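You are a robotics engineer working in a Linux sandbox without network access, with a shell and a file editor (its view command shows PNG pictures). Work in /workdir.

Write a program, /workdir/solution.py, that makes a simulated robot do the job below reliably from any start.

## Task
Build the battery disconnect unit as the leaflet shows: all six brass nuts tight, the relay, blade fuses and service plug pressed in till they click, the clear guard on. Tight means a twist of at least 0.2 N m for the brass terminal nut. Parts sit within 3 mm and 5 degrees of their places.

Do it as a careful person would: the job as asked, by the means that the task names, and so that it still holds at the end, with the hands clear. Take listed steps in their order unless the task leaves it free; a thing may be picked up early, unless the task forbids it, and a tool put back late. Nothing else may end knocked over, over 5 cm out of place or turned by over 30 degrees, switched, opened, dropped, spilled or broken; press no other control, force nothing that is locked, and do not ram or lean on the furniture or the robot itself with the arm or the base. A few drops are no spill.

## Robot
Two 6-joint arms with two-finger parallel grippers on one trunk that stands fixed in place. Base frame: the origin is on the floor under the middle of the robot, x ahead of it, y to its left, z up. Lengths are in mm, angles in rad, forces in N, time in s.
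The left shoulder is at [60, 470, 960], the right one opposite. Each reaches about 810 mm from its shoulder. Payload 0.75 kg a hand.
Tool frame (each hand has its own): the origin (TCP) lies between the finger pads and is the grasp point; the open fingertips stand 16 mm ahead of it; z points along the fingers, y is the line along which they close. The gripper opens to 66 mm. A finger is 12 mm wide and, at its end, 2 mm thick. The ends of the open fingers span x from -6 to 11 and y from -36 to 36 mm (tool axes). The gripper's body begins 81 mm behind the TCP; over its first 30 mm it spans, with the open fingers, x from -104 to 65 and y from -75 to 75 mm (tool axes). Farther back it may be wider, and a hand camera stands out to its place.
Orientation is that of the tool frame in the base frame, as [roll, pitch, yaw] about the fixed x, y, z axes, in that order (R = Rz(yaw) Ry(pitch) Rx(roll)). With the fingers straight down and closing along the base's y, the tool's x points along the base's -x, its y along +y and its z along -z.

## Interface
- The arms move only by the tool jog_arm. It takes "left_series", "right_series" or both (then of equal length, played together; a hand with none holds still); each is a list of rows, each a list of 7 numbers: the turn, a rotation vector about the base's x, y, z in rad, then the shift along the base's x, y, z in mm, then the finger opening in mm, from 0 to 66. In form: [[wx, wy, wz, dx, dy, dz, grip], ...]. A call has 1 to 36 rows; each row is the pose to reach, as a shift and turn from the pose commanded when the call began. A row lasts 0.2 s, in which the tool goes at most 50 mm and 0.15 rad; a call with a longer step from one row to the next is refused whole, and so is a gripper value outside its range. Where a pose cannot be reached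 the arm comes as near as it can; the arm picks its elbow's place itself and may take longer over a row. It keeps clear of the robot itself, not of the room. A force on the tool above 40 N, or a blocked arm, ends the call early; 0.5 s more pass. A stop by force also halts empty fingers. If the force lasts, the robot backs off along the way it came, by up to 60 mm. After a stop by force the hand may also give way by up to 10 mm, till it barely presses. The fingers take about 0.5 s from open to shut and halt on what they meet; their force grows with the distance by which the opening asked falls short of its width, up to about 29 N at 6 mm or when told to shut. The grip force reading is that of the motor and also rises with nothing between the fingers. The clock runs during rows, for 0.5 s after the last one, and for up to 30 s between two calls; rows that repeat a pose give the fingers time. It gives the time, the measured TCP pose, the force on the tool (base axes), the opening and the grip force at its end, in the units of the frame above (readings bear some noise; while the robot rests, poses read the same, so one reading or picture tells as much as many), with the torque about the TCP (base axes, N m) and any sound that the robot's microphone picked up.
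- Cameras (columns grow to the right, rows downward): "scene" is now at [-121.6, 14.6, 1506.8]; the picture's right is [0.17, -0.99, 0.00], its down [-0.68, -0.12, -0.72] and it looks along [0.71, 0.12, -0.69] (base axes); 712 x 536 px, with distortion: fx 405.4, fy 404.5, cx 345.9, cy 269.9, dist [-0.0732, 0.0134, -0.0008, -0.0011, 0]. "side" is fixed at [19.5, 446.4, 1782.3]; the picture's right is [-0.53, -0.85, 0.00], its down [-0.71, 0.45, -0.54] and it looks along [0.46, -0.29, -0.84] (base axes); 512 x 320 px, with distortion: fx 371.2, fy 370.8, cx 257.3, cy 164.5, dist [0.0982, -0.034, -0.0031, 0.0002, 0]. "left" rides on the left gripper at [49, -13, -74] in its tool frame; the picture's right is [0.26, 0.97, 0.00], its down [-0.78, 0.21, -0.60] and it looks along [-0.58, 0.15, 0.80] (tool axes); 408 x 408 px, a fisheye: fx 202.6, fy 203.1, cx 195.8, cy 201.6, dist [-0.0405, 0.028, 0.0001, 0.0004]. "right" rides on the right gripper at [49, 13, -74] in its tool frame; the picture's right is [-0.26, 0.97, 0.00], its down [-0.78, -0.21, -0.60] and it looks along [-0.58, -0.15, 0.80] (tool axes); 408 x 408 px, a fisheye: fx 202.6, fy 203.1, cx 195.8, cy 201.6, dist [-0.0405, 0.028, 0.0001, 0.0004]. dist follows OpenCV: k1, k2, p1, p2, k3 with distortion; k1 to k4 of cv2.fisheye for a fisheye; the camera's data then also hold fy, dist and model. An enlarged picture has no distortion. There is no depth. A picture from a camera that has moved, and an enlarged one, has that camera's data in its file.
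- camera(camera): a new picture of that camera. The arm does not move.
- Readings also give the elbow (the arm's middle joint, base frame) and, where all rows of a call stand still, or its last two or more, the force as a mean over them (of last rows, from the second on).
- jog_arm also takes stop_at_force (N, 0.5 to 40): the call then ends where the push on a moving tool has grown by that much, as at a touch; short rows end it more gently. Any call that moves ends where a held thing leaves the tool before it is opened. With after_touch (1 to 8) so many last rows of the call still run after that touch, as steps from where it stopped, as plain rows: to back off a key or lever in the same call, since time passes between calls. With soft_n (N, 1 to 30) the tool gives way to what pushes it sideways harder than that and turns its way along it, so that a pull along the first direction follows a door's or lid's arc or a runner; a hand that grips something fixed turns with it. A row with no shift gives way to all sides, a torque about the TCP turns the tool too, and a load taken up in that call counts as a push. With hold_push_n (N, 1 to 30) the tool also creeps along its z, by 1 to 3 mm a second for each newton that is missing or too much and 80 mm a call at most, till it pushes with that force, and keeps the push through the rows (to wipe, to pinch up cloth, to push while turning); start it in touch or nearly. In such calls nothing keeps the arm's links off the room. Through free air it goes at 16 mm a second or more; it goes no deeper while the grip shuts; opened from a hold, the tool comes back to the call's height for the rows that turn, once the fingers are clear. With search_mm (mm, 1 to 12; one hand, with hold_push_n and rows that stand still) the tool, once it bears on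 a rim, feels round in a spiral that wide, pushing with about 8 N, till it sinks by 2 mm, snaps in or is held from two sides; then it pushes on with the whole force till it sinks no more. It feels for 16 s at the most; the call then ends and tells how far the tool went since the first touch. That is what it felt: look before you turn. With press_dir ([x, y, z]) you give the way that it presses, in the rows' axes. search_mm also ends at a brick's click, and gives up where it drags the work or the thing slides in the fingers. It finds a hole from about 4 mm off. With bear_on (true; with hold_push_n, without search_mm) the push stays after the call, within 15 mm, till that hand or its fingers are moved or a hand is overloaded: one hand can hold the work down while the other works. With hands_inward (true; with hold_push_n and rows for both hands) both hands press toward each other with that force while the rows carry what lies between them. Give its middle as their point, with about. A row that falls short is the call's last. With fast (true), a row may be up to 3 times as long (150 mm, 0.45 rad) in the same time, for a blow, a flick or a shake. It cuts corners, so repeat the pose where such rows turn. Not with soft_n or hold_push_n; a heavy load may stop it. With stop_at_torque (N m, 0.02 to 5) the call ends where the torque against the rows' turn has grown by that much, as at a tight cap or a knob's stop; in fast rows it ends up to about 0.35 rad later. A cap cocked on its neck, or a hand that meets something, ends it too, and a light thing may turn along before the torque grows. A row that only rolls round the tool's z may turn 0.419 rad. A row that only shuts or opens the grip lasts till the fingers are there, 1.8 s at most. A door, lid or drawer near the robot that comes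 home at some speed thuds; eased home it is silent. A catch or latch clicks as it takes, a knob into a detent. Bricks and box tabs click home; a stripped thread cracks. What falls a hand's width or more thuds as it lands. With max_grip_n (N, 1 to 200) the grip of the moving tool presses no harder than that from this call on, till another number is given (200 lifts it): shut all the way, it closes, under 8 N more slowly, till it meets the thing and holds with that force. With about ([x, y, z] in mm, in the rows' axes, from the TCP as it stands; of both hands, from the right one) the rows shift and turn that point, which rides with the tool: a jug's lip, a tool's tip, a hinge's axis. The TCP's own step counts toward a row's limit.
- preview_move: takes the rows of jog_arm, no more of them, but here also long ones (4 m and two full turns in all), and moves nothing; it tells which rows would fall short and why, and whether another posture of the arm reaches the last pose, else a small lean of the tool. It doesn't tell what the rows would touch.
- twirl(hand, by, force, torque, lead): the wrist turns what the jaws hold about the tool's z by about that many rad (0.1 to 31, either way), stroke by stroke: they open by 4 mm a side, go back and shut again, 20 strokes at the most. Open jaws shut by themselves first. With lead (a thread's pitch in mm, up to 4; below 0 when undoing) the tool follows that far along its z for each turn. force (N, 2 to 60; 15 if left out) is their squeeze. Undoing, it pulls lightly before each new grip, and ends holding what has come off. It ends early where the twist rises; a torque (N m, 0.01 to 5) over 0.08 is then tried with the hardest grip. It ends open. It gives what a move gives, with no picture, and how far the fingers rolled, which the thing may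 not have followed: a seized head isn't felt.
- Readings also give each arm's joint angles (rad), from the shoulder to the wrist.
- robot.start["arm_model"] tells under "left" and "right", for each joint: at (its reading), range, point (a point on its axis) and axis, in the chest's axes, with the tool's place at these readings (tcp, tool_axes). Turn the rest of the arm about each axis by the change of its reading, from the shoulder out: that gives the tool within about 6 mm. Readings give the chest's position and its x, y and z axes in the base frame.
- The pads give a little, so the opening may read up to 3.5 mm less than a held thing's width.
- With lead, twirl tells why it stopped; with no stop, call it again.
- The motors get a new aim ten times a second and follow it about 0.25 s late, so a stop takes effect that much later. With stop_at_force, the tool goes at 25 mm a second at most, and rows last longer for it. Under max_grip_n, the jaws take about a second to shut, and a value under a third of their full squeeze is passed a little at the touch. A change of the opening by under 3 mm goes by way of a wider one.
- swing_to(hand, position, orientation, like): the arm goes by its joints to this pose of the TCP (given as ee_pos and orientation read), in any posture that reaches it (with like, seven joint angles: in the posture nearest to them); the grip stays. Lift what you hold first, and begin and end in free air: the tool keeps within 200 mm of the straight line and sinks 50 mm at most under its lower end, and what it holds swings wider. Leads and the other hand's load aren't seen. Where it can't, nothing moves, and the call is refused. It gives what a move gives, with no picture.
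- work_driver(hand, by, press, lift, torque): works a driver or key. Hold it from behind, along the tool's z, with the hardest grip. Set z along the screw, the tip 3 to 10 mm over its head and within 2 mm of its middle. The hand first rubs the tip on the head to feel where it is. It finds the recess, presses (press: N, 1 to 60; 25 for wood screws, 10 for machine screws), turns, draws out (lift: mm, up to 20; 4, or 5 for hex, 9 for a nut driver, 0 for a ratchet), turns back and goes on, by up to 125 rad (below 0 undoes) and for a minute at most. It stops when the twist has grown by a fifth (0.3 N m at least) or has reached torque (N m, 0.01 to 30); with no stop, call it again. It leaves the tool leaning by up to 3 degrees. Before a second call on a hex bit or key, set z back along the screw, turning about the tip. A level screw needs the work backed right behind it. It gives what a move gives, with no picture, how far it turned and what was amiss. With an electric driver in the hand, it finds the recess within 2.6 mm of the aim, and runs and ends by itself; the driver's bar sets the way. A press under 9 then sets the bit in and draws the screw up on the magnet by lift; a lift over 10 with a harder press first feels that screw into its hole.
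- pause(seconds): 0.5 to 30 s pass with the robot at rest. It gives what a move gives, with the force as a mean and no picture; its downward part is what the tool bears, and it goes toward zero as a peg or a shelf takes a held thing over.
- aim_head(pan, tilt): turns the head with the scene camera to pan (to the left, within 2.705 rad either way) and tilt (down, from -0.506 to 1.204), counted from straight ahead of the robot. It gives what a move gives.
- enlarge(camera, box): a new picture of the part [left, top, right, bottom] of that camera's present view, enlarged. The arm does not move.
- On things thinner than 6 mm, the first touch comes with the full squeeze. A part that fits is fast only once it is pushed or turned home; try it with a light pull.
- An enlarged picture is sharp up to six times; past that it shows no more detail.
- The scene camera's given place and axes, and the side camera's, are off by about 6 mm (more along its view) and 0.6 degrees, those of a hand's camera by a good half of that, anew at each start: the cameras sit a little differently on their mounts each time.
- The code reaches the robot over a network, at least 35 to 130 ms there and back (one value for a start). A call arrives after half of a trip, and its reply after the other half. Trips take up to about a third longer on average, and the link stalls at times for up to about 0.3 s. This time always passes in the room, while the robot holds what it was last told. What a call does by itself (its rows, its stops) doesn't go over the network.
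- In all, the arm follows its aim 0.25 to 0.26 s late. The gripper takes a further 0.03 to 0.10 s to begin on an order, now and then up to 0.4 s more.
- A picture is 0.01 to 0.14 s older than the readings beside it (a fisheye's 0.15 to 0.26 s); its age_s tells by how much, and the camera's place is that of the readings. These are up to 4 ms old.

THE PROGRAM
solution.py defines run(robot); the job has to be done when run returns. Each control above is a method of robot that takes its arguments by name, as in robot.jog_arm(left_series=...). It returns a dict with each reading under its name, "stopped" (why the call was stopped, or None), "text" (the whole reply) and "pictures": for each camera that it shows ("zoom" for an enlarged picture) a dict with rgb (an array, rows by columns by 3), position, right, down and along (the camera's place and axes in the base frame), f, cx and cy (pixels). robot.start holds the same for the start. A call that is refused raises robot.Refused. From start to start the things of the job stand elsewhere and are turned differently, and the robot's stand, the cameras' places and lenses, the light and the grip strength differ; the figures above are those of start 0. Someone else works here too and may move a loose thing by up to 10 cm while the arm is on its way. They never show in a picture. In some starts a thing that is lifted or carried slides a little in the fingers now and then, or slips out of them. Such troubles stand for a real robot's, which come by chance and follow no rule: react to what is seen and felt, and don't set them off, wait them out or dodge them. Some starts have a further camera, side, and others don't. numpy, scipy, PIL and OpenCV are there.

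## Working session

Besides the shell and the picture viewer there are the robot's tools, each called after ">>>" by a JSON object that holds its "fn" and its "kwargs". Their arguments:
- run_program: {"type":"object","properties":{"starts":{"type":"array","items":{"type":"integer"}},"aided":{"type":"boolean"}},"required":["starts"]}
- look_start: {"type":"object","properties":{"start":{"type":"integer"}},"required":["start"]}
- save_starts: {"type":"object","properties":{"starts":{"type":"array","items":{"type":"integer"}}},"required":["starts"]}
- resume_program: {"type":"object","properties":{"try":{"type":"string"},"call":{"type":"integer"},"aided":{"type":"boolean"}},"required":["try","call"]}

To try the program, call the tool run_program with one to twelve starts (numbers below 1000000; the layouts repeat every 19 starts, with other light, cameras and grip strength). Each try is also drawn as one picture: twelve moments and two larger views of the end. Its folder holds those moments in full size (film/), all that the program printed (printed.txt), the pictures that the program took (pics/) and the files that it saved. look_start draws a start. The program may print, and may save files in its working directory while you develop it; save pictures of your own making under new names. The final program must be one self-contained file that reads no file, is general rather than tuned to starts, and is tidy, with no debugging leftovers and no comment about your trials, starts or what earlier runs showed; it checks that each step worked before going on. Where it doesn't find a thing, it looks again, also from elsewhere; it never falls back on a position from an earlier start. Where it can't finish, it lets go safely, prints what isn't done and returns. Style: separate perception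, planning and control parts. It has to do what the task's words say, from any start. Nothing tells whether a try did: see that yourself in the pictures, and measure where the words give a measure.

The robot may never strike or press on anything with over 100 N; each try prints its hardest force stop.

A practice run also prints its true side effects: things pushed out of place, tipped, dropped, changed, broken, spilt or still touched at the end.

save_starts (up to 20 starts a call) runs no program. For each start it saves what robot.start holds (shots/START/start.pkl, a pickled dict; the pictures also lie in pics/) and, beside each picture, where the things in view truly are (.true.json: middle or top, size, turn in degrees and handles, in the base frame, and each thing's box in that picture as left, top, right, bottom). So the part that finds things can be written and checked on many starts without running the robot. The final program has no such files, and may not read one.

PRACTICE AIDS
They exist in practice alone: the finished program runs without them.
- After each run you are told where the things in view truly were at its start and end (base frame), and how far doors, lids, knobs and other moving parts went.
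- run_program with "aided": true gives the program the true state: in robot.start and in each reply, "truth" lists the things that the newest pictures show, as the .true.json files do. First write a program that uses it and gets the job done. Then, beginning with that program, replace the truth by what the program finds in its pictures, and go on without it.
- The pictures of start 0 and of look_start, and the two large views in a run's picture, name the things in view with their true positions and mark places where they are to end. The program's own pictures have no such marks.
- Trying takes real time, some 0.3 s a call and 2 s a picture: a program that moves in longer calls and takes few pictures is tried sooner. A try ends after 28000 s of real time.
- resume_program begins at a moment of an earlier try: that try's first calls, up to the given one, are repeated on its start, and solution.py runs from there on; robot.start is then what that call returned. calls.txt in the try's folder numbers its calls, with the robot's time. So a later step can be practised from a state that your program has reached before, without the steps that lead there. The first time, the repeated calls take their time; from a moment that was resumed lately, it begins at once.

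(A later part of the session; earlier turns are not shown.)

```bash
cd /workdir; wc -l src/*.py; cat solution.py
```

```text
   326 src/a_geometry.py
   128 src/b_kinematics.py
   271 src/c_fitting.py
   197 src/d_models.py
   216 src/e_search.py
   213 src/f_world.py
   228 src/g_control.py
   178 src/h_sight.py
   189 src/i_holds.py
   332 src/i_planning.py
   257 src/j_skills.py
   167 src/k_job.py
  2702 total
import sys; sys.path.insert(0,'/workdir/dev')
from rig import *
def run(robot):
    Job(robot).run()
```

```bash
cd /workdir; cat src/g_control.py src/h_sight.py
```

```text
from b_kinematics import *  # build: drop
from c_fitting import *  # build: drop
from d_models import *  # build: drop
from collections import namedtuple  # build: import

# ----------------------------------------------------------------------------
# Control: moving a soft arm to where it truly is wanted
# ----------------------------------------------------------------------------

WIDEST = 66.0
MOST_ROWS = 36
BENT = 1.1      # with the elbow straighter than this, friction reads as a force near the stop's limit when the arm draws in


# grasp: the thing's pose in the tool frame; width: the opening's reading.
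Held = namedtuple("Held", "thing grasp width")


class Trouble(Exception):
    """A step did not go as planned."""


class Lost(Trouble):
    """A thing is not where it was believed to be."""


class Link:
    """The calls to the robot, and its latest readings."""

    def __init__(self, robot):
        self.robot, self.readings, self.lenses = robot, robot.start, robot.start["pictures"]
        self.sounds = []
        self.calls = 0  # build: drop

    def call(self, name, **arguments):
        self.calls += 1  # build: drop
        try:
            reply = getattr(self.robot, name)(**arguments)
        except self.robot.Refused as refusal:
            raise Trouble(f"the robot refused {name}: {refusal}") from None
        self.sounds += [reply["heard"]] if reply.get("heard") else []
        if reply.get("heard") or reply.get("stopped") and "torque grew" not in reply["stopped"]:  # build: drop
            print("   !", self.calls, name, reply.get("heard"), reply.get("stopped"))  # build: drop
        if "left_ee_pos" in reply:
            self.readings = reply
        return reply

    def shot(self, camera, bounds=None):
        if bounds is None:
            return self.call("camera", camera=camera)["pictures"][camera]
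        return self.call("enlarge", camera=camera, box=[int(round(b)) for b in bounds])["pictures"]["zoom"]

    def tool(self, side):
        R = Rotation.from_euler("xyz", self.readings[side + "_orientation"]).as_matrix()
        return make_pose(R, self.readings[side + "_ee_pos"])


class Arm:
    """One arm. A joint rests short of its command by its friction and load, so commands lead the joints' way by that much."""

    STIFFNESS = 1e3 * np.array([120.0, 165.0, 220.0, 100.0, 100.0, 100.0])        # N mm for each rad

    def __init__(self, link, side):
        self.link, self.side, self.chain = link, side, Chain(side)
        camera = inverse(link.tool(side)) @ Picture.stated_pose(link.lenses[side])
        self.model = Calibration(self.chain, camera)
        self.command = None
        self.way = np.ones(6)      # +1 or -1: the way in which each joint last moved
        self.opening = WIDEST
        self.held = None

    def joints(self):
        return self.chain.solve(self.link.tool(self.side))

    def pose(self):
        return self.model.pose(self.joints())

    def eye(self):
        return self.pose() @ self.model.mount()

    def bodies(self, q=None, opening=None):
        """The upper arm, the forearm, the palm and the two fingers."""
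        upper, fore, tool = self.model.links(self.joints() if q is None else q)
        return [Body(UPPER_ARM_SHAPE, upper), Body(FOREARM_SHAPE, fore)] + hand_bodies(self.side, tool, self.width() if opening is None else opening)

    def width(self):
        return self.link.readings[self.side + "_gripper_width"]

    def force(self):
        return np.array(self.link.readings[self.side + "_ft_force"])

    def give(self, q, force, torque=(0, 0, 0)):
        """How far the joints give way when the tool exerts this force (N) and torque (N mm)."""
        return self.chain.jacobian(q).T @ np.r_[force, torque] / self.STIFFNESS

    def lead(self, q, way):
        upper, fore, tool = self.chain.links(q)
        out = np.array([math.cos(q[0]), self.chain.sign * math.sin(q[0]), 0])
        wrist, forearm, hand = (fore[:3, 3] - upper[:3, 3]) @ out / 100, FOREARM * fore[:3, 2] @ out / 100, WRIST_TO_TOOL * tool[:3, 2] @ out / 100
        sag = np.array([0, 0.55 - 5.37 * wrist, -1.9 - 1.74 * (forearm + 0.3 * hand), 0, -hand, 0])
        friction = np.array([1.6, 7.4 + 2.69 * wrist, 7.2, 0.5, 3.0, 1.0])
        return 1e-3 * (sag + way * friction) + self.give(q, UP * (self.held.thing.kind.weight if self.held else 0))

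    def resync(self):
        """Makes the commanded pose known, as it is neither at the start nor after a stop."""
        self.command = self.joints() + self.lead(self.joints(), 0)
        T = self.chain.pose(self.command)
        self.link.call("swing_to", hand=self.side, position=T[:3, 3].tolist(),
                       orientation=Rotation.from_matrix(T[:3, :3]).as_euler("xyz").tolist())

    def send(self, commands, opening=None, **options):
        """Commands these joint angles, a row each; a step that is too long for a row is cut up. Tells why it was stopped, if it was."""
        self.opening = self.opening if opening is None else float(np.clip(opening, 0, WIDEST))
        steps = [self.command]
        for command in np.clip(commands, JOINT_RANGE[:, 0] + 0.005, JOINT_RANGE[:, 1] - 0.005):
            step = self.chain.jacobian((steps[-1] + command) / 2) @ (command - steps[-1])
            count = int(max(norm(step[:3]) / 44, norm(step[3:]) / (0.138 if norm((command - steps[-1])[:5]) > 1e-9 else 0.41))) + 1
            steps += list(np.linspace(steps[-1], command, count + 1)[1:])
        return play({self: steps[1:]}, **options)

    def rows(self, commands):
        origin = self.chain.pose(self.command)
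        return [np.roll(difference(self.chain.pose(q), origin), 3).tolist() + [self.opening] for q in commands]

    def take_stock(self, command, stop):
        """After a call: keeps track of the command, and of the thing in the hand."""
        self.command = command
        if stop:
            self.resync()
        if self.held:
            thing = self.held.thing
            thing.pose = self.pose() @ self.held.grasp
            if self.width() < self.held.width - 4 or stop and not any(word in stop for word in ("force", "block", "torque")):
                self.held = None
                raise Lost(f"the {thing.kind.name} slipped from the {self.side} hand")

    def commands_for(self, targets):
        """The commands under which the joints pass through these angles."""
        commands, farthest = [], self.joints()
        for target in targets:
            moves = ((target - farthest) * self.way > 0) | (np.abs(target - farthest) > 0.0015)
            self.way = np.where(moves, np.where(target > farthest, 1.0, -1.0), self.way)
            farthest = np.where(moves, target, farthest)
            commands.append(target + self.lead(target, self.way))
        return np.array(commands)

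    def follow(self, targets, opening=None, **options):
        """Passes through these joint angles, a row each, and comes to rest. Tells why it was stopped, if it was."""
        return self.send(self.commands_for(list(targets) + [targets[-1]]), opening, **options)

    def paced(self, waypoints, speed):
        """Joint angles, one set for each row, along waypoints at up to speed (mm/s), with a soft start and end."""
        points = np.array([self.joints()] + list(waypoints))
        steps = [self.chain.jacobian((a + b) / 2) @ (b - a) for a, b in zip(points, points[1:])]
        speeds = np.minimum(speed, 25 + 350 * np.maximum(0, (points[1:, 2] + points[:-1, 2]) / 2 - 0.82))
        time = np.r_[0, np.cumsum([max(norm(s[:3]), 300 * norm(s[3:]), 1e-6) for s in steps] / speeds)]
        count = int(time[-1] / 0.2) + 2
        pace = np.minimum(1, np.minimum(np.arange(count) + 1, np.arange(count)[::-1] + 1) / 2)
        return list(np.array([np.interp(np.cumsum(pace) / pace.sum() * time[-1], time, column) for column in points.T]).T)

    def glide(self, waypoints, speed=190.0, opening=None):
        """Goes through joint waypoints in free air. Friction alone may stop a stretched arm, which then goes on more slowly."""
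        waypoints = np.array(waypoints)
        for attempt in range(4):
            stop = self.follow(self.paced(waypoints, speed), opening)
            if not stop:
                return
            waypoints, speed = waypoints[np.abs(waypoints - self.joints()).sum(1).argmin():], min(speed, 40) / 2
            if attempt and self.joints()[2] < BENT:
                self._bend_elbow()
                waypoints = waypoints[np.argmax(np.r_[waypoints[:-1, 2] > BENT - 0.1, True]):]
        raise Trouble(f"the {self.side} arm was stopped: {stop}")

    def _bend_elbow(self):
        """Lifts by the shoulder, then bends the elbow: with one joint at a time the friction reads as less."""
        q = self.joints()
        bend = BENT - q[2]
        for step in ((-0.6 * bend - 0.04, -0.02), (0.02, bend)):
            q = q + (0, *step, 0, -sum(step), 0)
            self.follow(self.paced([q], 40))

    def line(self, *poses):
        """Joint waypoints along straight lines from where the tool is through poses."""
        waypoints, last = [], self.pose()
        for T in poses:
            step = difference(T, last)
            count = int(max(norm(step[:3]) / 5, norm(step[3:]) / 0.05)) + 1
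            waypoints += [nudge(last, step * (k + 1) / count) for k in range(count)]
            last = T
        return list(self.model.solve(np.array(waypoints)))

    def settle(self, T, within=1.3, tries=3):
        """Each command lands with an error of its own: goes to T again till the readings say that the tool is near."""
        aim = T
        for _ in range(tries):
            miss = difference(T, self.pose())
            if norm(miss[:3]) < within:
                break
            aim = nudge(aim, 0.35 * miss)
            self.follow([self.model.solve(aim)])

    def press(self, T, force):
        """Goes on to the pose T, and bears down there with this force."""
        commands = list(self.commands_for(self.paced(self.line(T), 15)))
        push = self.give(self.model.solve(T), -force * UP)
        return self.send(commands + [commands[-1] + share * push for share in np.r_[np.linspace(0, 1, int(force / 2.5) + 2)[1:], 1]])

    def ease(self, q=None):
        """Takes the push off the joints, so that they stay where they are, or creep toward q."""
        q = self.joints() if q is None else q
        self.send([q + self.lead(q, 0)])

    def grip(self, opening, **options):
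        """Moves only the fingers."""
        self.send([self.command], opening, **options)


def play(commands, **options):
    """Sends each arm its joint commands, as many for one as for the other. Tells why they were stopped, if they were."""
    link = next(iter(commands)).link
    for first in range(0, max(map(len, commands.values())), MOST_ROWS):
        batches = {arm: steps[first:first + MOST_ROWS] for arm, steps in commands.items()}
        stop = link.call("jog_arm", **{arm.side + "_series": arm.rows(batch) for arm, batch in batches.items()}, **options)["stopped"]
        for arm, batch in batches.items():
            arm.take_stock(batch[-1], stop)
        if stop:
            return stop
    return None
from f_world import *  # build: drop
from g_control import *  # build: drop

# ----------------------------------------------------------------------------
# Perception: taking pictures and measuring in them
# ----------------------------------------------------------------------------

HEAD_AIM = dict(pan=0.0, tilt=0.85)
SURVEYED = np.array(list(itertools.product((235, 880), (-690, 690), (740, 800))), float)


class Eyes:
    """The head's camera, which stays as it is aimed, and the cameras of the hands."""

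    def __init__(self, link, world, arms):
        self.link, self.world, self.arms = link, world, arms
        self.head = None

    def robot(self):
        return [body for arm in self.arms for body in arm.bodies()]

    def scene(self):
        return self.world.bodies() + self.world.furniture + self.robot()

    def survey(self):
        """One sharp picture of the whole bench."""
        if self.head is None:
            self.link.call("aim_head", **HEAD_AIM)
        wide = self.link.shot("scene")
        self.head = self.head or Frame(Picture.stated_pose(wide))
        picture = Picture(wide, self.head)
        pixels = np.clip(picture.project(SURVEYED), 0, picture.size)
        tile = np.round(picture.size / 5.5)
        starts = [np.linspace(a, b - t, int((b - a - t) / (t - 12)) + 2) for a, b, t in zip(pixels.min(0), pixels.max(0), tile)]
        tiles = [self.link.shot("scene", (u, v, u + tile[0], v + tile[1])) for v in starts[1] for u in starts[0]]
        return Picture(stitched(tiles, wide), self.head)

    def _close_up(self, camera, frame, points, margin):
        lens = Picture(self.link.lenses[camera], frame)
        pixels = np.clip(lens.project((points[:, None] + margin * np.vstack([np.eye(3), -np.eye(3)])).reshape(-1, 3)), 0, lens.size)
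        size = lens.size * np.clip((np.ptp(pixels, axis=0) / lens.size).max(), 1 / 6, 1)
        if size[0] > 0.55 * lens.size[0]:
            return Picture(self.link.shot(camera), frame)
        low = np.clip((pixels.min(0) + pixels.max(0) - size) / 2, 0, lens.size - size)
        return Picture(self.link.shot(camera, np.r_[low, low + size]), frame)

    def from_head(self, points, margin=10.0):
        return self._close_up("scene", self.head, points, margin)

    def from_hand(self, arm, points=None, margin=5.0, frame=None):
        """The hand's picture of these points, or its whole picture."""
        frame = frame or Frame(arm.eye())
        return Picture(self.link.shot(arm.side), frame) if points is None else self._close_up(arm.side, frame, points, margin)

    def take_bearings(self, arm):
        """Finds where the hand's camera is from the chassis and the mats, and corrects the arm's model. Tells whether it could."""
        q, frame = arm.joints(), Frame(arm.eye())
        doubt = arm.model.doubt(q)
        frame.belief, frame.weight = frame.pose.copy(), np.linalg.inv(2 * doubt)
        wide, marks = self.from_hand(arm, frame=frame), [self.world.chassis] + self.world.trays
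        pairs, scene = [(wide, body) for body in marks], self.scene()
        if np.trace(doubt[3:, 3:]) > DEG ** 2:
            for step in (3, 2):
                Fit(pairs, [frame], scene, 400).run((step,), search=True)
        Fit(pairs, [frame], scene, 600).run((2, 1))
        close = self.from_hand(arm, apply(self.world.chassis.pose, [(-60, -75, 30), (60, -75, 30), (0, 36, 60)]), frame=frame)
        frame.expect(3, DEG)
        fit = Fit(pairs + [(close, self.world.chassis)], [frame], scene, 900).run((1, 1))
        quality, count = fit.quality(self.world.chassis)
        self.last = fit, quality, count  # build: drop
        if quality > 0.3 and count > 100:
            arm.model.learn(q, frame.pose, frame.covariance)
            return True
        return False

    def share_seen(self, frame, body, points=None):
        """The share of a body, or of some points, that nothing else hides from a camera."""
        points = apply(body.pose, body.shape.skin(body.shape.radius / 4)) if points is None else points
        sight = points - frame.pose[:3, 3]
        far = cast_rays([other for other in self.scene() if other is not body], frame.pose[:3, 3], unit(sight))[0]
        return float(np.mean(far > np.linalg.norm(sight, axis=1) - 3))

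    def inspect(self, thing, arm=None):
        """Measures anew where a loose thing lies, from the head and, if given, from a hand. Tells whether it is still about there."""
        others, kind = [body for body in self.scene() if body is not thing], thing.kind
        pictures, search, guesses = [], None, [thing.pose]
        if arm is None or self.share_seen(self.head, thing) > 0.5:
            pictures.append(self.from_head(thing.corners(), 15))
            colouring = self.world.coloured(pictures[0], others)
            search = self.world.search_at(colouring, kind, pictures[0].project(apply(thing.pose, kind.plain.middle)))
        if arm:
            pictures.append(self.from_hand(arm, thing.corners(), 10))
        merit, seen = self.world.best_of(kind, guesses, pictures, others, search)
        self.note(seen.debug[2], f"inspect {kind.name} {merit:.2f}")  # build: drop
        across = norm(np.cross(seen.middle() - thing.middle(), unit(thing.middle() - self.head.pose[:3, 3])))
        if merit > 0.1 and (arm or across > 2.5 or kind.off(seen.pose, thing.pose)[1] > 8 * DEG):
            thing.pose = kind.nearest(seen.pose, thing.pose)
        return merit > 0.1

    def _with_head(self, thing, points, pictures):
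        """Adds the head's picture of these points if enough of the thing shows. Gives the frames that are then free."""
        if self.share_seen(self.head, thing) < 0.25:
            return []
        pictures.append(self.from_head(points, 15))
        pictures[-1].frame = Frame(self.head.pose).expect(0.7, 0.01 * DEG)
        return [pictures[-1].frame]

    def _refit(self, thing, arm, guesses, spread, turn, axes=np.eye(3)):
        """Fits a thing near each of the guessed poses, give or take spread and turn. Keeps the best, and tells how well it fits."""
        corners = np.vstack([apply(T, thing.shape.hull) for T in guesses])
        pictures, fits = [self.from_hand(arm, corners, 8)], []
        frames = self._with_head(thing, corners, pictures)
        for thing.pose in guesses:
            for frame in frames:
                frame.pose = frame.belief.copy()
            for searching, steps in ((True, (1.0, 0.5)), (False, (0.4, 0.2))):
                thing.expect(spread, turn, axes=axes)
                fit = Fit([(picture, thing) for picture in pictures], [thing] + frames, self.scene(), 400).run(steps, searching, thing.middle())
            fits.append((fit.quality()[0], thing.pose))
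            self.note(fit, f"refit {thing.kind.name}")  # build: drop
        quality, thing.pose = max(fits, key=lambda fit: fit[0])
        return quality

    def see_held(self, arm, others=()):
        """Measures how the thing lies in the hand: about as believed, or in one of the other grasps. Tells whether it is there."""
        thing, tool = arm.held.thing, arm.pose()
        quality = self._refit(thing, arm, [tool @ grasp for grasp in (arm.held.grasp, *others)], (2, 1, 2), np.array([2, 4, 2]) * DEG, tool[:3, :3])
        print("   held q %.2f" % quality, difference(inverse(tool) @ thing.pose, arm.held.grasp) * [1, 1, 1, 57, 57, 57])  # build: drop
        arm.held = arm.held._replace(grasp=inverse(tool) @ thing.pose)
        return quality > 0.25

    def see_left(self, arm, thing):
        """Measures where a thing lies that the hand has just let go of. Tells whether it is about where it was left."""
        before = thing.pose  # build: drop
        quality = self._refit(thing, arm, [thing.pose], 2.0, 3 * DEG)
        print("   left q %.2f" % quality, difference(thing.pose, before) * [1, 1, 1, 57, 57, 57])  # build: drop
        return quality > 0.25

    def see_seat(self, arm, sights):
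        """Measures the held thing and the chassis together, round these points. Gives the chassis' pose as the arm's model sees it."""
        thing, tool, frame = arm.held.thing, arm.pose(), Frame(arm.eye())
        pictures = [self.from_hand(arm, point[None], 22, frame) for point in sights if self.share_seen(frame, thing, point + 12 * np.vstack([np.eye(3), -np.eye(3)])) > 0.3]
        pictures.append(self.from_hand(arm, frame=frame))
        chassis = Thing(CHASSIS, self.world.chassis.pose).expect(1.0, 0.2 * DEG)
        thing.expect((0.7, 0.4, 0.7), np.array([0.7, 1.5, 0.7]) * DEG, axes=tool[:3, :3])
        free = [thing, chassis] + self._with_head(thing, sights, pictures)
        scene = [chassis if body is self.world.chassis else body for body in self.scene()]
        fit = Fit(list(itertools.product(pictures, (thing, chassis))), free, scene, 400).run((0.5, 0.25, 0.2), at=thing.middle())
        self.note(fit, f"seat {thing.kind.name}")  # build: drop
        arm.held = arm.held._replace(grasp=inverse(tool) @ thing.pose)
        return chassis.pose

    def see_chassis(self, spread=2.0):
        """Measures anew, from the head, where the chassis stands."""
        chassis = Thing(CHASSIS, self.world.chassis.pose)
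        picture = self.from_head(chassis.corners(), 3 * spread)
        scene = [chassis if body is self.world.chassis else body for body in self.scene()]
        for searching, size in ((True, spread), (False, 1.0)):
            chassis.expect((size, size, 0.02), (1e-5, 1e-5, 0.5 * size * DEG))
            fit = Fit([(picture, chassis)], [chassis], scene, 1200).run((max(1, size / 2), 0.6), searching, chassis.middle())
        self.note(fit, "chassis")  # build: drop
        if fit.quality()[0] > 0.25:
            self.world.move_chassis(chassis.pose)
        return fit.quality()[0] > 0.25

    def take_stock(self, kinds=PARTS):
        """Surveys the bench: forgets the loose things that are gone from their spots, and seeks those of these kinds that are missing."""
        picture, robot = self.survey(), self.robot()
        for thing in [thing for thing in self.world.things if not thing.place]:
            if self.share_seen(self.head, thing) > 0.5 and not self.world.shows(picture, thing, [body for body in self.scene() if body is not thing]):
                print("   gone:", thing.kind.name)  # build: drop
                self.world.things.remove(thing)
        self.world.find(picture, kinds, robot)
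        __import__("rig").keep_scene(picture, self)  # build: drop

    def note(self, fit, text):  # build: drop
        import rig  # build: drop
        rig.show(fit, text)  # build: drop
```

```bash
cd /workdir; cat src/j_skills.py src/k_job.py
```

```text
from i_planning import *  # build: drop

# ----------------------------------------------------------------------------
# Control: the skills
# ----------------------------------------------------------------------------

TWIST = 0.23        # a nut is turned till it resists with this torque (N m)
TOW_FORCE = 7.0     # what each hand pulls with to slide the chassis (N)


class Worker:
    """The robot at its bench."""

    def __init__(self, robot):
        self.link, self.world = Link(robot), World()
        self.arms = [Arm(self.link, side) for side in SIDES]
        self.eyes, self.planner = Eyes(self.link, self.world, self.arms), Planner(self.world, self.arms)

    def say(self, *words):  # build: drop
        print(f"[{self.link.calls} {self.link.readings['clock']:.0f}s f{__import__('rig')._n[0]}]", *words)  # build: drop

    # Getting about

    @staticmethod
    def rest_posture(arm):
        return arm.chain.solve(make_pose(tool_axes(0, 0, math.pi), (270, -610 * arm.chain.sign, 1020)))

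    def clear_view(self):
        """Takes both arms out of the head's view, before anything is known of the bench."""
        for arm in self.arms:
            arm.resync()
            arm.glide([self.planner.lifted(arm, arm.joints(), 1020), self.rest_posture(arm)])

    def travel(self, arm, q, opening=None):
        opening = arm.opening if opening is None else opening
        arm.glide(self.planner.route(arm, q, max(opening, arm.width()), arm.held), 120 if arm.held else 190, opening)

    def park(self, arm):
        if np.abs(arm.joints() - self.rest_posture(arm)).max() > 0.1:
            self.travel(arm, self.rest_posture(arm))

    def make_way(self, arm=None):
        for other in self.arms:
            if other is not arm:
                self.park(other)

    def back_off(self, arm, upward=False):
        """Draws the hand back along its fingers, or straight up, as far as the arm allows."""
        T = arm.pose()
        poses = np.array([shift(z=LIFT * share) @ T if upward else backed(T, HOVER * share) for share in np.linspace(1, 0.3, 8)])
        arm.glide(arm.line(poses[np.argmax(np.r_[joint_slack(arm.model.solve(poses[:-1])) > -0.05, True])]), 60)

    def calibrate(self, arm, views=9):
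        """Looks at the chassis from the postures in which the arm's model is least sure."""
        lookouts = self.planner.lookouts(arm, apply(self.world.chassis.pose, (0, 0, 40)))
        for _ in range(2 * views):
            if len(arm.model.sightings) >= views or not lookouts:
                break
            if arm.model.sightings:
                k = np.argmax([np.linalg.slogdet(arm.model.doubt(q))[1] - 0.15 * norm(q - arm.joints()) for q in lookouts])
            else:
                k = np.argmin([arm.model.pose(q)[2, 2] + abs(q[3]) + abs(q[5]) / 3 for q in lookouts])
            self.travel(arm, lookouts.pop(k), WIDEST)
            self.eyes.take_bearings(arm)
        if len(arm.model.sightings) < 4:
            raise Trouble(f"the {arm.side} hand's camera could not find the chassis")
        self.say("calibrated", len(arm.model.sightings), np.abs(arm.model.misses()[:, :3]).max(1))  # build: drop
        self.park(arm)

    def look_from_near(self, point):
        """Brings the nearer arm's camera to where it sees a point well. Gives the arm."""
        arm = min(self.arms, key=lambda arm: norm(arm.chain.shoulder - point))
        lookouts = self.planner.lookouts(arm, point)
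        if not lookouts:
            raise Trouble("no hand can get a look at that spot")
        self.make_way(arm)
        self.travel(arm, min(lookouts, key=lambda q: norm((arm.model.pose(q) @ arm.model.mount())[:3, 3] - point - 100 * UP)), WIDEST)
        return arm

    # Taking and leaving

    def take(self, move):
        """Picks a thing up. Tells whether it lay as the move was planned for; if not, it is left lying."""
        arm, thing, planned = move.arm, move.thing, move.thing.pose
        self.make_way(arm)
        self.travel(arm, arm.model.solve(backed(planned @ move.pick)), move.opening)
        if not self.eyes.inspect(thing, arm):
            raise Lost(f"the {thing.kind.name} is not where it was")
        far, turn = thing.kind.off(thing.pose, planned)
        T = self.planner.off_the_ground(thing, thing.pose @ move.pick, move.opening)
        self.say("take", thing.kind.name, arm.side, "off %.1f %.1f tilt %.0f up %.1f" % (far, turn / DEG, 180 - tilt_of(T) / DEG, (T - thing.pose @ move.pick)[2, 3]))  # build: drop
        if far > 4 or turn > 6 * DEG or joint_slack(arm.model.solve(T)) < -0.005:
            return False
        arm.glide(arm.line(backed(T, HOVER - 10), T), 40)
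        arm.settle(T)
        found = inverse(arm.pose()) @ thing.pose
        print("   at grasp", difference(arm.pose(), T) * [1, 1, 1, 57, 57, 57], end=" ")  # build: drop
        arm.grip(0)
        print("width", arm.width(), move.width, self.link.readings[arm.side + "_finger_force"])  # build: drop
        skewed = not np.allclose(move.pick, move.hold)
        if not -5 < arm.width() - move.width < 3 + 8 * skewed:
            raise Trouble(f"the fingers did not close on the {thing.kind.name}")
        centre = apply(found @ move.hold, PINCH)
        centred = shift(y=-centre[1]) @ found
        arm.held = Held(thing, turned_about(centred, rotation_between((found @ move.hold)[:3, 1], Y_AXIS), centre * (1, 0, 1)), arm.width() - 8 * skewed)
        self.back_off(arm, upward=True)
        if not self.eyes.see_held(arm, [centred, blend(centred, arm.held.grasp, 0.5)] * skewed):
            raise Trouble(f"the {thing.kind.name} is not in the hand as it should be")
        return True

    def let_go(self, arm):
        arm.held = None
        arm.grip(arm.width() + 9)
        self.back_off(arm)

    def set_down(self, arm, pose):
        """Puts the held thing on the bench."""
        thing = arm.held.thing
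        self.travel(arm, arm.model.solve(shift(z=25) @ pose @ inverse(arm.held.grasp)))
        self.eyes.see_held(arm)
        T = self.planner.off_the_ground(thing, shift(z=-0.8) @ pose @ inverse(arm.held.grasp), arm.width() + 5)
        arm.glide(arm.line(shift(z=15) @ T, T), 30)
        self.let_go(arm)
        if not (self.eyes.see_left(arm, thing) or self.eyes.inspect(thing, arm)):
            raise Lost(f"the {thing.kind.name} is not where it was set down")

    # Fitting

    def aim(self, arm, goal, place):
        """Brings the held thing just over its goal on the chassis. Gives the chassis' pose as the arm's model sees it."""
        chassis, over = self.world.chassis.pose, shift(z=place.depth + 5) @ goal
        if not self.eyes.see_held(arm):
            raise Trouble(f"the {place.name} is not in the hand as it should be")
        for _ in range(3):
            T = chassis @ over @ inverse(arm.held.grasp)
            arm.glide(arm.line(T), 30)
            chassis = self.eyes.see_seat(arm, apply(chassis @ goal, place.sights))
            change = difference(chassis @ over @ inverse(arm.held.grasp), T)
            print("   aim", change * [1, 1, 1, 57, 57, 57], difference(chassis, self.world.chassis.pose)[:3])  # build: drop
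            if norm(change[:3]) < 1.5 and norm(change[3:]) < 1.5 * DEG:
                break
        return chassis

    def enter(self, arm, chassis, goal, place):
        """Lowers the held thing onto its place, a little aside at each new attempt. Tells whether it went in."""
        for k in range(6):
            aside = shift(*0.55 * math.sqrt(k) * np.array([math.cos(2.4 * k), math.sin(2.4 * k)]))
            above, below = (chassis @ aside @ shift(z=place.depth + z) @ goal @ inverse(arm.held.grasp) for z in (3.5, -place.entered - 3.5))
            arm.follow(arm.paced(arm.line(above, below), 12))
            off = difference(inverse(chassis) @ arm.held.thing.pose, goal)
            print("   enter", k, place.depth, off * [1, 1, 1, 57, 57, 57], arm.force())  # build: drop
            if off[2] < place.depth - place.entered:
                return True
        return False

    def seat(self, arm, goal, place):
        """Puts the held thing into its place, at the pose goal on the chassis, and lets go of it."""
        thing, over = arm.held.thing, self.world.chassis.pose @ shift(z=place.depth + 16) @ goal
        for _ in range(3):
            self.travel(arm, arm.model.solve(over @ inverse(arm.held.grasp)))
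            chassis = self.aim(arm, goal, place)
            self.link.sounds.clear()
            if self.enter(arm, chassis, goal, place):
                break
        else:
            raise Trouble(f"the {place.name} did not go in")
        for force in (0, 6, 12, 17, 22, 27) if place.clicks else () if place.kind is NUT else (2,):
            stop = arm.press(chassis @ goal @ inverse(arm.held.grasp), force)
            print("   press", force, difference(inverse(chassis) @ thing.pose, goal) * [1, 1, 1, 57, 57, 57], arm.force(), self.link.sounds)  # build: drop
            if stop or self.link.sounds:
                break
        arm.ease()
        self.let_go(arm)
        seen = self.eyes.see_left(arm, thing)
        off = difference(inverse(chassis) @ thing.pose, goal)
        self.say("seated", place.name, seen, off * [1, 1, 1, 57, 57, 57], self.link.sounds)  # build: drop
        if not seen or norm(off[:2]) > 2.8 or off[2] > (place.depth - 0.5 if place.kind is NUT else 2.0) or norm(off[3:5]) > 4.5 * DEG:
            raise Trouble(f"the {place.name} does not sit in its place")
        if place.clicks and not self.link.sounds:
            raise Trouble(f"the {place.name} did not click")
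        thing.place = place

    def screw(self, nut):
        """Turns a nut that sits on its stud, stroke by stroke, till it is tight."""
        end = (self.world.chassis.pose @ nut.place.pose)[:3, 3]
        arm, poses = self.planner.strokes(nut, end)
        self.make_way(arm)
        self.travel(arm, arm.model.solve(backed(shift(*nut.pose[:3, 3]) @ poses[0], 32)), NUT_OPENING)
        if not self.eyes.see_left(arm, nut):
            nut.place = None
            raise Lost("the nut is no longer on its stud")
        centre, turns, stops = nut.pose[:3, 3].copy(), (len(poses) - 1) * STROKE_STEP / 360, 0
        self.say("strokes", arm.side, len(poses), "tilt %.0f" % (180 - tilt_of(poses[0]) / DEG), centre - end)  # build: drop
        arm.glide(arm.line(backed(shift(*centre) @ poses[0], 25), shift(*centre) @ poses[0]), 40)
        for k in range(int(9 / turns) + 3):
            stops = stops + 1 if self._stroke(arm, arm.model.solve(shift(*centre) @ poses)) else 0
            if stops == 2:
                break
            centre[2] = max(centre[2] - PITCH * turns, end[2])
        self.back_off(arm)
        nut.pose = make_pose(nut.pose[:3, :3], np.r_[centre[:2], end[2]])
        seen = self.eyes.see_left(arm, nut)
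        self.say("screwed", k + 1, "strokes %.1f turns" % ((k + 1) * turns), stops, seen, nut.pose[:3, 3] - end)  # build: drop
        if stops < 2 or not seen or nut.pose[2, 3] > end[2] + 2.5:
            raise Trouble(f"the {nut.place.name} did not get tight")

    def _stroke(self, arm, postures):
        """Takes the open fingers round to the first of these postures, and turns the nut through them. Tells whether it resisted."""
        upright = np.ptp(postures[:, :5], axis=0).max() < 1e-3
        back = postures[:np.abs(postures[:, 5] - arm.joints()[5]).argmin() + 1][::-1]
        if upright:
            arm.send([np.r_[arm.command[:5], postures[0, 5]]])
            arm.ease(postures[0])
        else:
            arm.follow(back)
        arm.grip(0)
        width = arm.width()  # build: drop
        if arm.width() < 20:
            raise Trouble("the fingers missed the nut")
        commands = [np.r_[arm.command[:5], postures[-1, 5]]] if upright else arm.commands_for(list(postures[1:]) + [postures[-1]])
        resisted = "torque" in (arm.send(commands, stop_at_torque=TWIST) or "")
        if resisted:
            turned = abs(arm.joints()[5] - postures[0, 5])  # build: drop
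            on = np.abs(postures[:, 5] - arm.joints()[5]).argmin()
            arm.follow(postures[on:on + 3])
            print("   resists after %.0f" % (turned / DEG), width, arm.width(), self.link.readings[arm.side + "_ft_torque"])  # build: drop
            arm.ease()
        arm.grip(NUT_OPENING)
        return resisted

    def tow(self, goal):
        """Slides the chassis to the pose goal, with a hand on a post at either side."""
        tools, way = self.planner.tow_holds(goal), (goal - self.world.chassis.pose)[:3, 3]
        for arm, T in zip(self.arms, tools):
            self.travel(arm, arm.model.solve(backed(T)), 36)
            arm.glide(arm.line(T), 40)
            arm.settle(T)
            arm.grip(0)
            self.say("tow grip", arm.width(), arm.joints()[2])  # build: drop
            if not 14 < arm.width() < 27:
                raise Trouble("the fingers did not close on a post")
        shares, commands = np.r_[0, 0, np.linspace(0, 1, int(norm(way) / 3) + 2), 1], {}
        for arm in self.arms:
            postures = arm.model.solve(np.array([shift(*way * share) @ arm.pose() for share in shares]))
            commands[arm] = arm.commands_for(postures) + [arm.give(q, TOW_FORCE * min(1, k / 3) * unit(way)) for k, q in enumerate(postures)]
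        stop = play(commands)
        gone = np.mean([(arm.pose() - T)[:3, 3] for arm, T in zip(self.arms, tools)], 0)
        self.say("towed", way, gone, stop, [arm.force() for arm in self.arms])  # build: drop
        self.world.move_chassis(shift(*gone[:2]) @ self.world.chassis.pose)
        for arm in self.arms:
            arm.ease()
            arm.grip(36)
        for arm in self.arms:
            self.back_off(arm)
        self.make_way()
        if not self.eyes.see_chassis(4.0):
            raise Lost("the chassis is not where it was left")
from j_skills import *  # build: drop
import contextlib  # build: import

# ----------------------------------------------------------------------------
# The job
# ----------------------------------------------------------------------------


class Job(Worker):
    ATTEMPTS = 6

    def __init__(self, robot):
        super().__init__(robot)
        self.done, self.shunned, self.keep_off = [], [], []

    def steps(self):
        """The steps in the leaflet's order, by name."""
        steps = {"chassis": self.bring_chassis}
        for place in PLACES:
            steps[place.name] = functools.partial(self.fit, place)
            if place.kind is NUT:
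                steps[place.name + " tight"] = functools.partial(self.tighten, place)
        return steps

    def run(self):
        try:
            if not self.world.chassis:
                self.prepare()
                __import__("rig").checkpoint(self, "cal")  # build: drop
            for name, step in self.steps().items():
                if name not in self.done:
                    self.say("==", name)  # build: drop
                    self.persist(step)
                    self.done.append(name)
                    __import__("rig").checkpoint(self, name.replace(" ", "_"))  # build: drop
        except Trouble as trouble:
            print(f"Giving up: {trouble}.")
        self.finish()
        left = [name for name in self.steps() if name not in self.done]
        print("Not done: " + ", ".join(left) + "." if left else "The disconnect unit is built.")

    def prepare(self):
        """Finds the bench and the things on it, and learns where the hands truly are."""
        self.clear_view()
        for _ in range(3):
            picture = self.eyes.survey()
            if self.world.lay_out(picture):
                break
        else:
            raise Trouble("the chassis is not to be seen")
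        self.world.find(picture, PARTS)
        for arm in self.arms:
            self.calibrate(arm)

    def persist(self, step):
        """Does a step; after any trouble the hands are cleared and the bench is looked over anew."""
        for attempt in range(self.ATTEMPTS):
            try:
                if attempt:
                    self.recover()
                return step()
            except Trouble as trouble:
                print(f"Trouble: {trouble}.")
                self.say("trouble")  # build: drop
        raise Trouble("the step failed again and again")

    def clear_hand(self, arm):
        """Sets down what the hand holds, or opens it, and takes it out of the way."""
        if arm.held:
            self.back_off(arm, upward=True)
            rest = self.planner.put_away(arm, self.keep_off)
            if rest is None:
                self.let_go(arm)
            else:
                self.set_down(arm, rest)
        elif np.abs(arm.joints() - self.rest_posture(arm)).max() > 0.1:
            self.let_go(arm)
        self.park(arm)

    def recover(self):
        for arm in self.arms:
            self.clear_hand(arm)
        self.eyes.see_chassis()
        self.eyes.take_stock()

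    def finish(self):
        for arm, _ in itertools.product(self.arms if self.world.chassis else (), range(3)):
            with contextlib.suppress(Trouble):
                self.clear_hand(arm)

    def carry_out(self, move, place=None):
        """Does a planned move, or what of it the thing's true pose allows. A move that fails is shunned from then on."""
        self.shunned.append(move)
        if self.take(move):
            arm, fits = move.arm, self.planner.putting_costs(move.arm, move.goal[None])[0] < np.inf
            if fits and move.final:
                self.seat(arm, inverse(self.world.chassis.pose) @ move.goal, place)
            else:
                rest = move.goal if fits else self.planner.put_away(arm, self.keep_off)
                if rest is None:
                    raise Trouble(f"there is nowhere to set the {move.thing.kind.name} down")
                self.set_down(arm, rest)
            if not fits:
                self.say("did not fit")  # build: drop
                return
        self.shunned.pop()

    def bring_chassis(self):
        """Draws the chassis within both arms' reach, after moving what is in its way or on the wrong side."""
        for _ in range(4):
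            goal = self.planner.chassis_goal()
            if norm((goal - self.world.chassis.pose)[:3, 3]) < 12:
                self.keep_off = []
                return
            self.keep_off = [self.planner.lane(goal)]
            self.stage(goal, self.keep_off[0])
            self.make_way()
            self.eyes.take_stock()
            if not any(lies_in(thing, self.keep_off[0]) for thing in self.world.things):
                self.tow(goal)
        raise Trouble("the chassis is not yet within reach")

    def stage(self, goal, lane):
        things = self.planner.allotment(goal)
        for k, place in sorted(((k, p) for k, p in enumerate(PLACES) if p.name in things), key=lambda kp: not lies_in(things[kp[1].name], lane)):
            ends = self.planner.ends(place, goal, self.planner.foreseen(goal, PLACES[:k]))[0]
            for _ in range(5):
                move = self.planner.staging_move(things[place.name], ends, lane, self.shunned)
                if not move:
                    break
                self.carry_out(move)

    def thing_for(self, place):
        """The loose thing that goes to a place. One that is missing is sought anew."""
        for search in (self.recover, functools.partial(self.seek, place.kind), None):
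            thing = self.planner.allotment(self.world.chassis.pose).get(place.name)
            if thing:
                return thing
            if search:
                search()
        raise Trouble(f"no {place.kind.name} is to be found")

    def seek(self, kind):
        pass

    def fit(self, place):
        if any(thing.place is place for thing in self.world.things):
            return
        for _ in range(10):
            thing = self.thing_for(place)
            move = self.planner.next_move(thing, place, self.shunned)
            self.say("plan %.1f" % self.planner.cost, move and (move.final, move.arm.side))  # build: drop
            if move:
                self.carry_out(move, place)
            elif not self.eyes.inspect(thing, self.look_from_near(thing.middle())):
                raise Lost(f"the {place.kind.name} is not where it was")
            if thing.place:
                return
        raise Trouble(f"there is no way to get the {place.name} into its place")

    def tighten(self, place):
        self.fit(place)
        self.screw(next(thing for thing in self.world.things if thing.place is place))


def run(robot):
    Job(robot).run()
```

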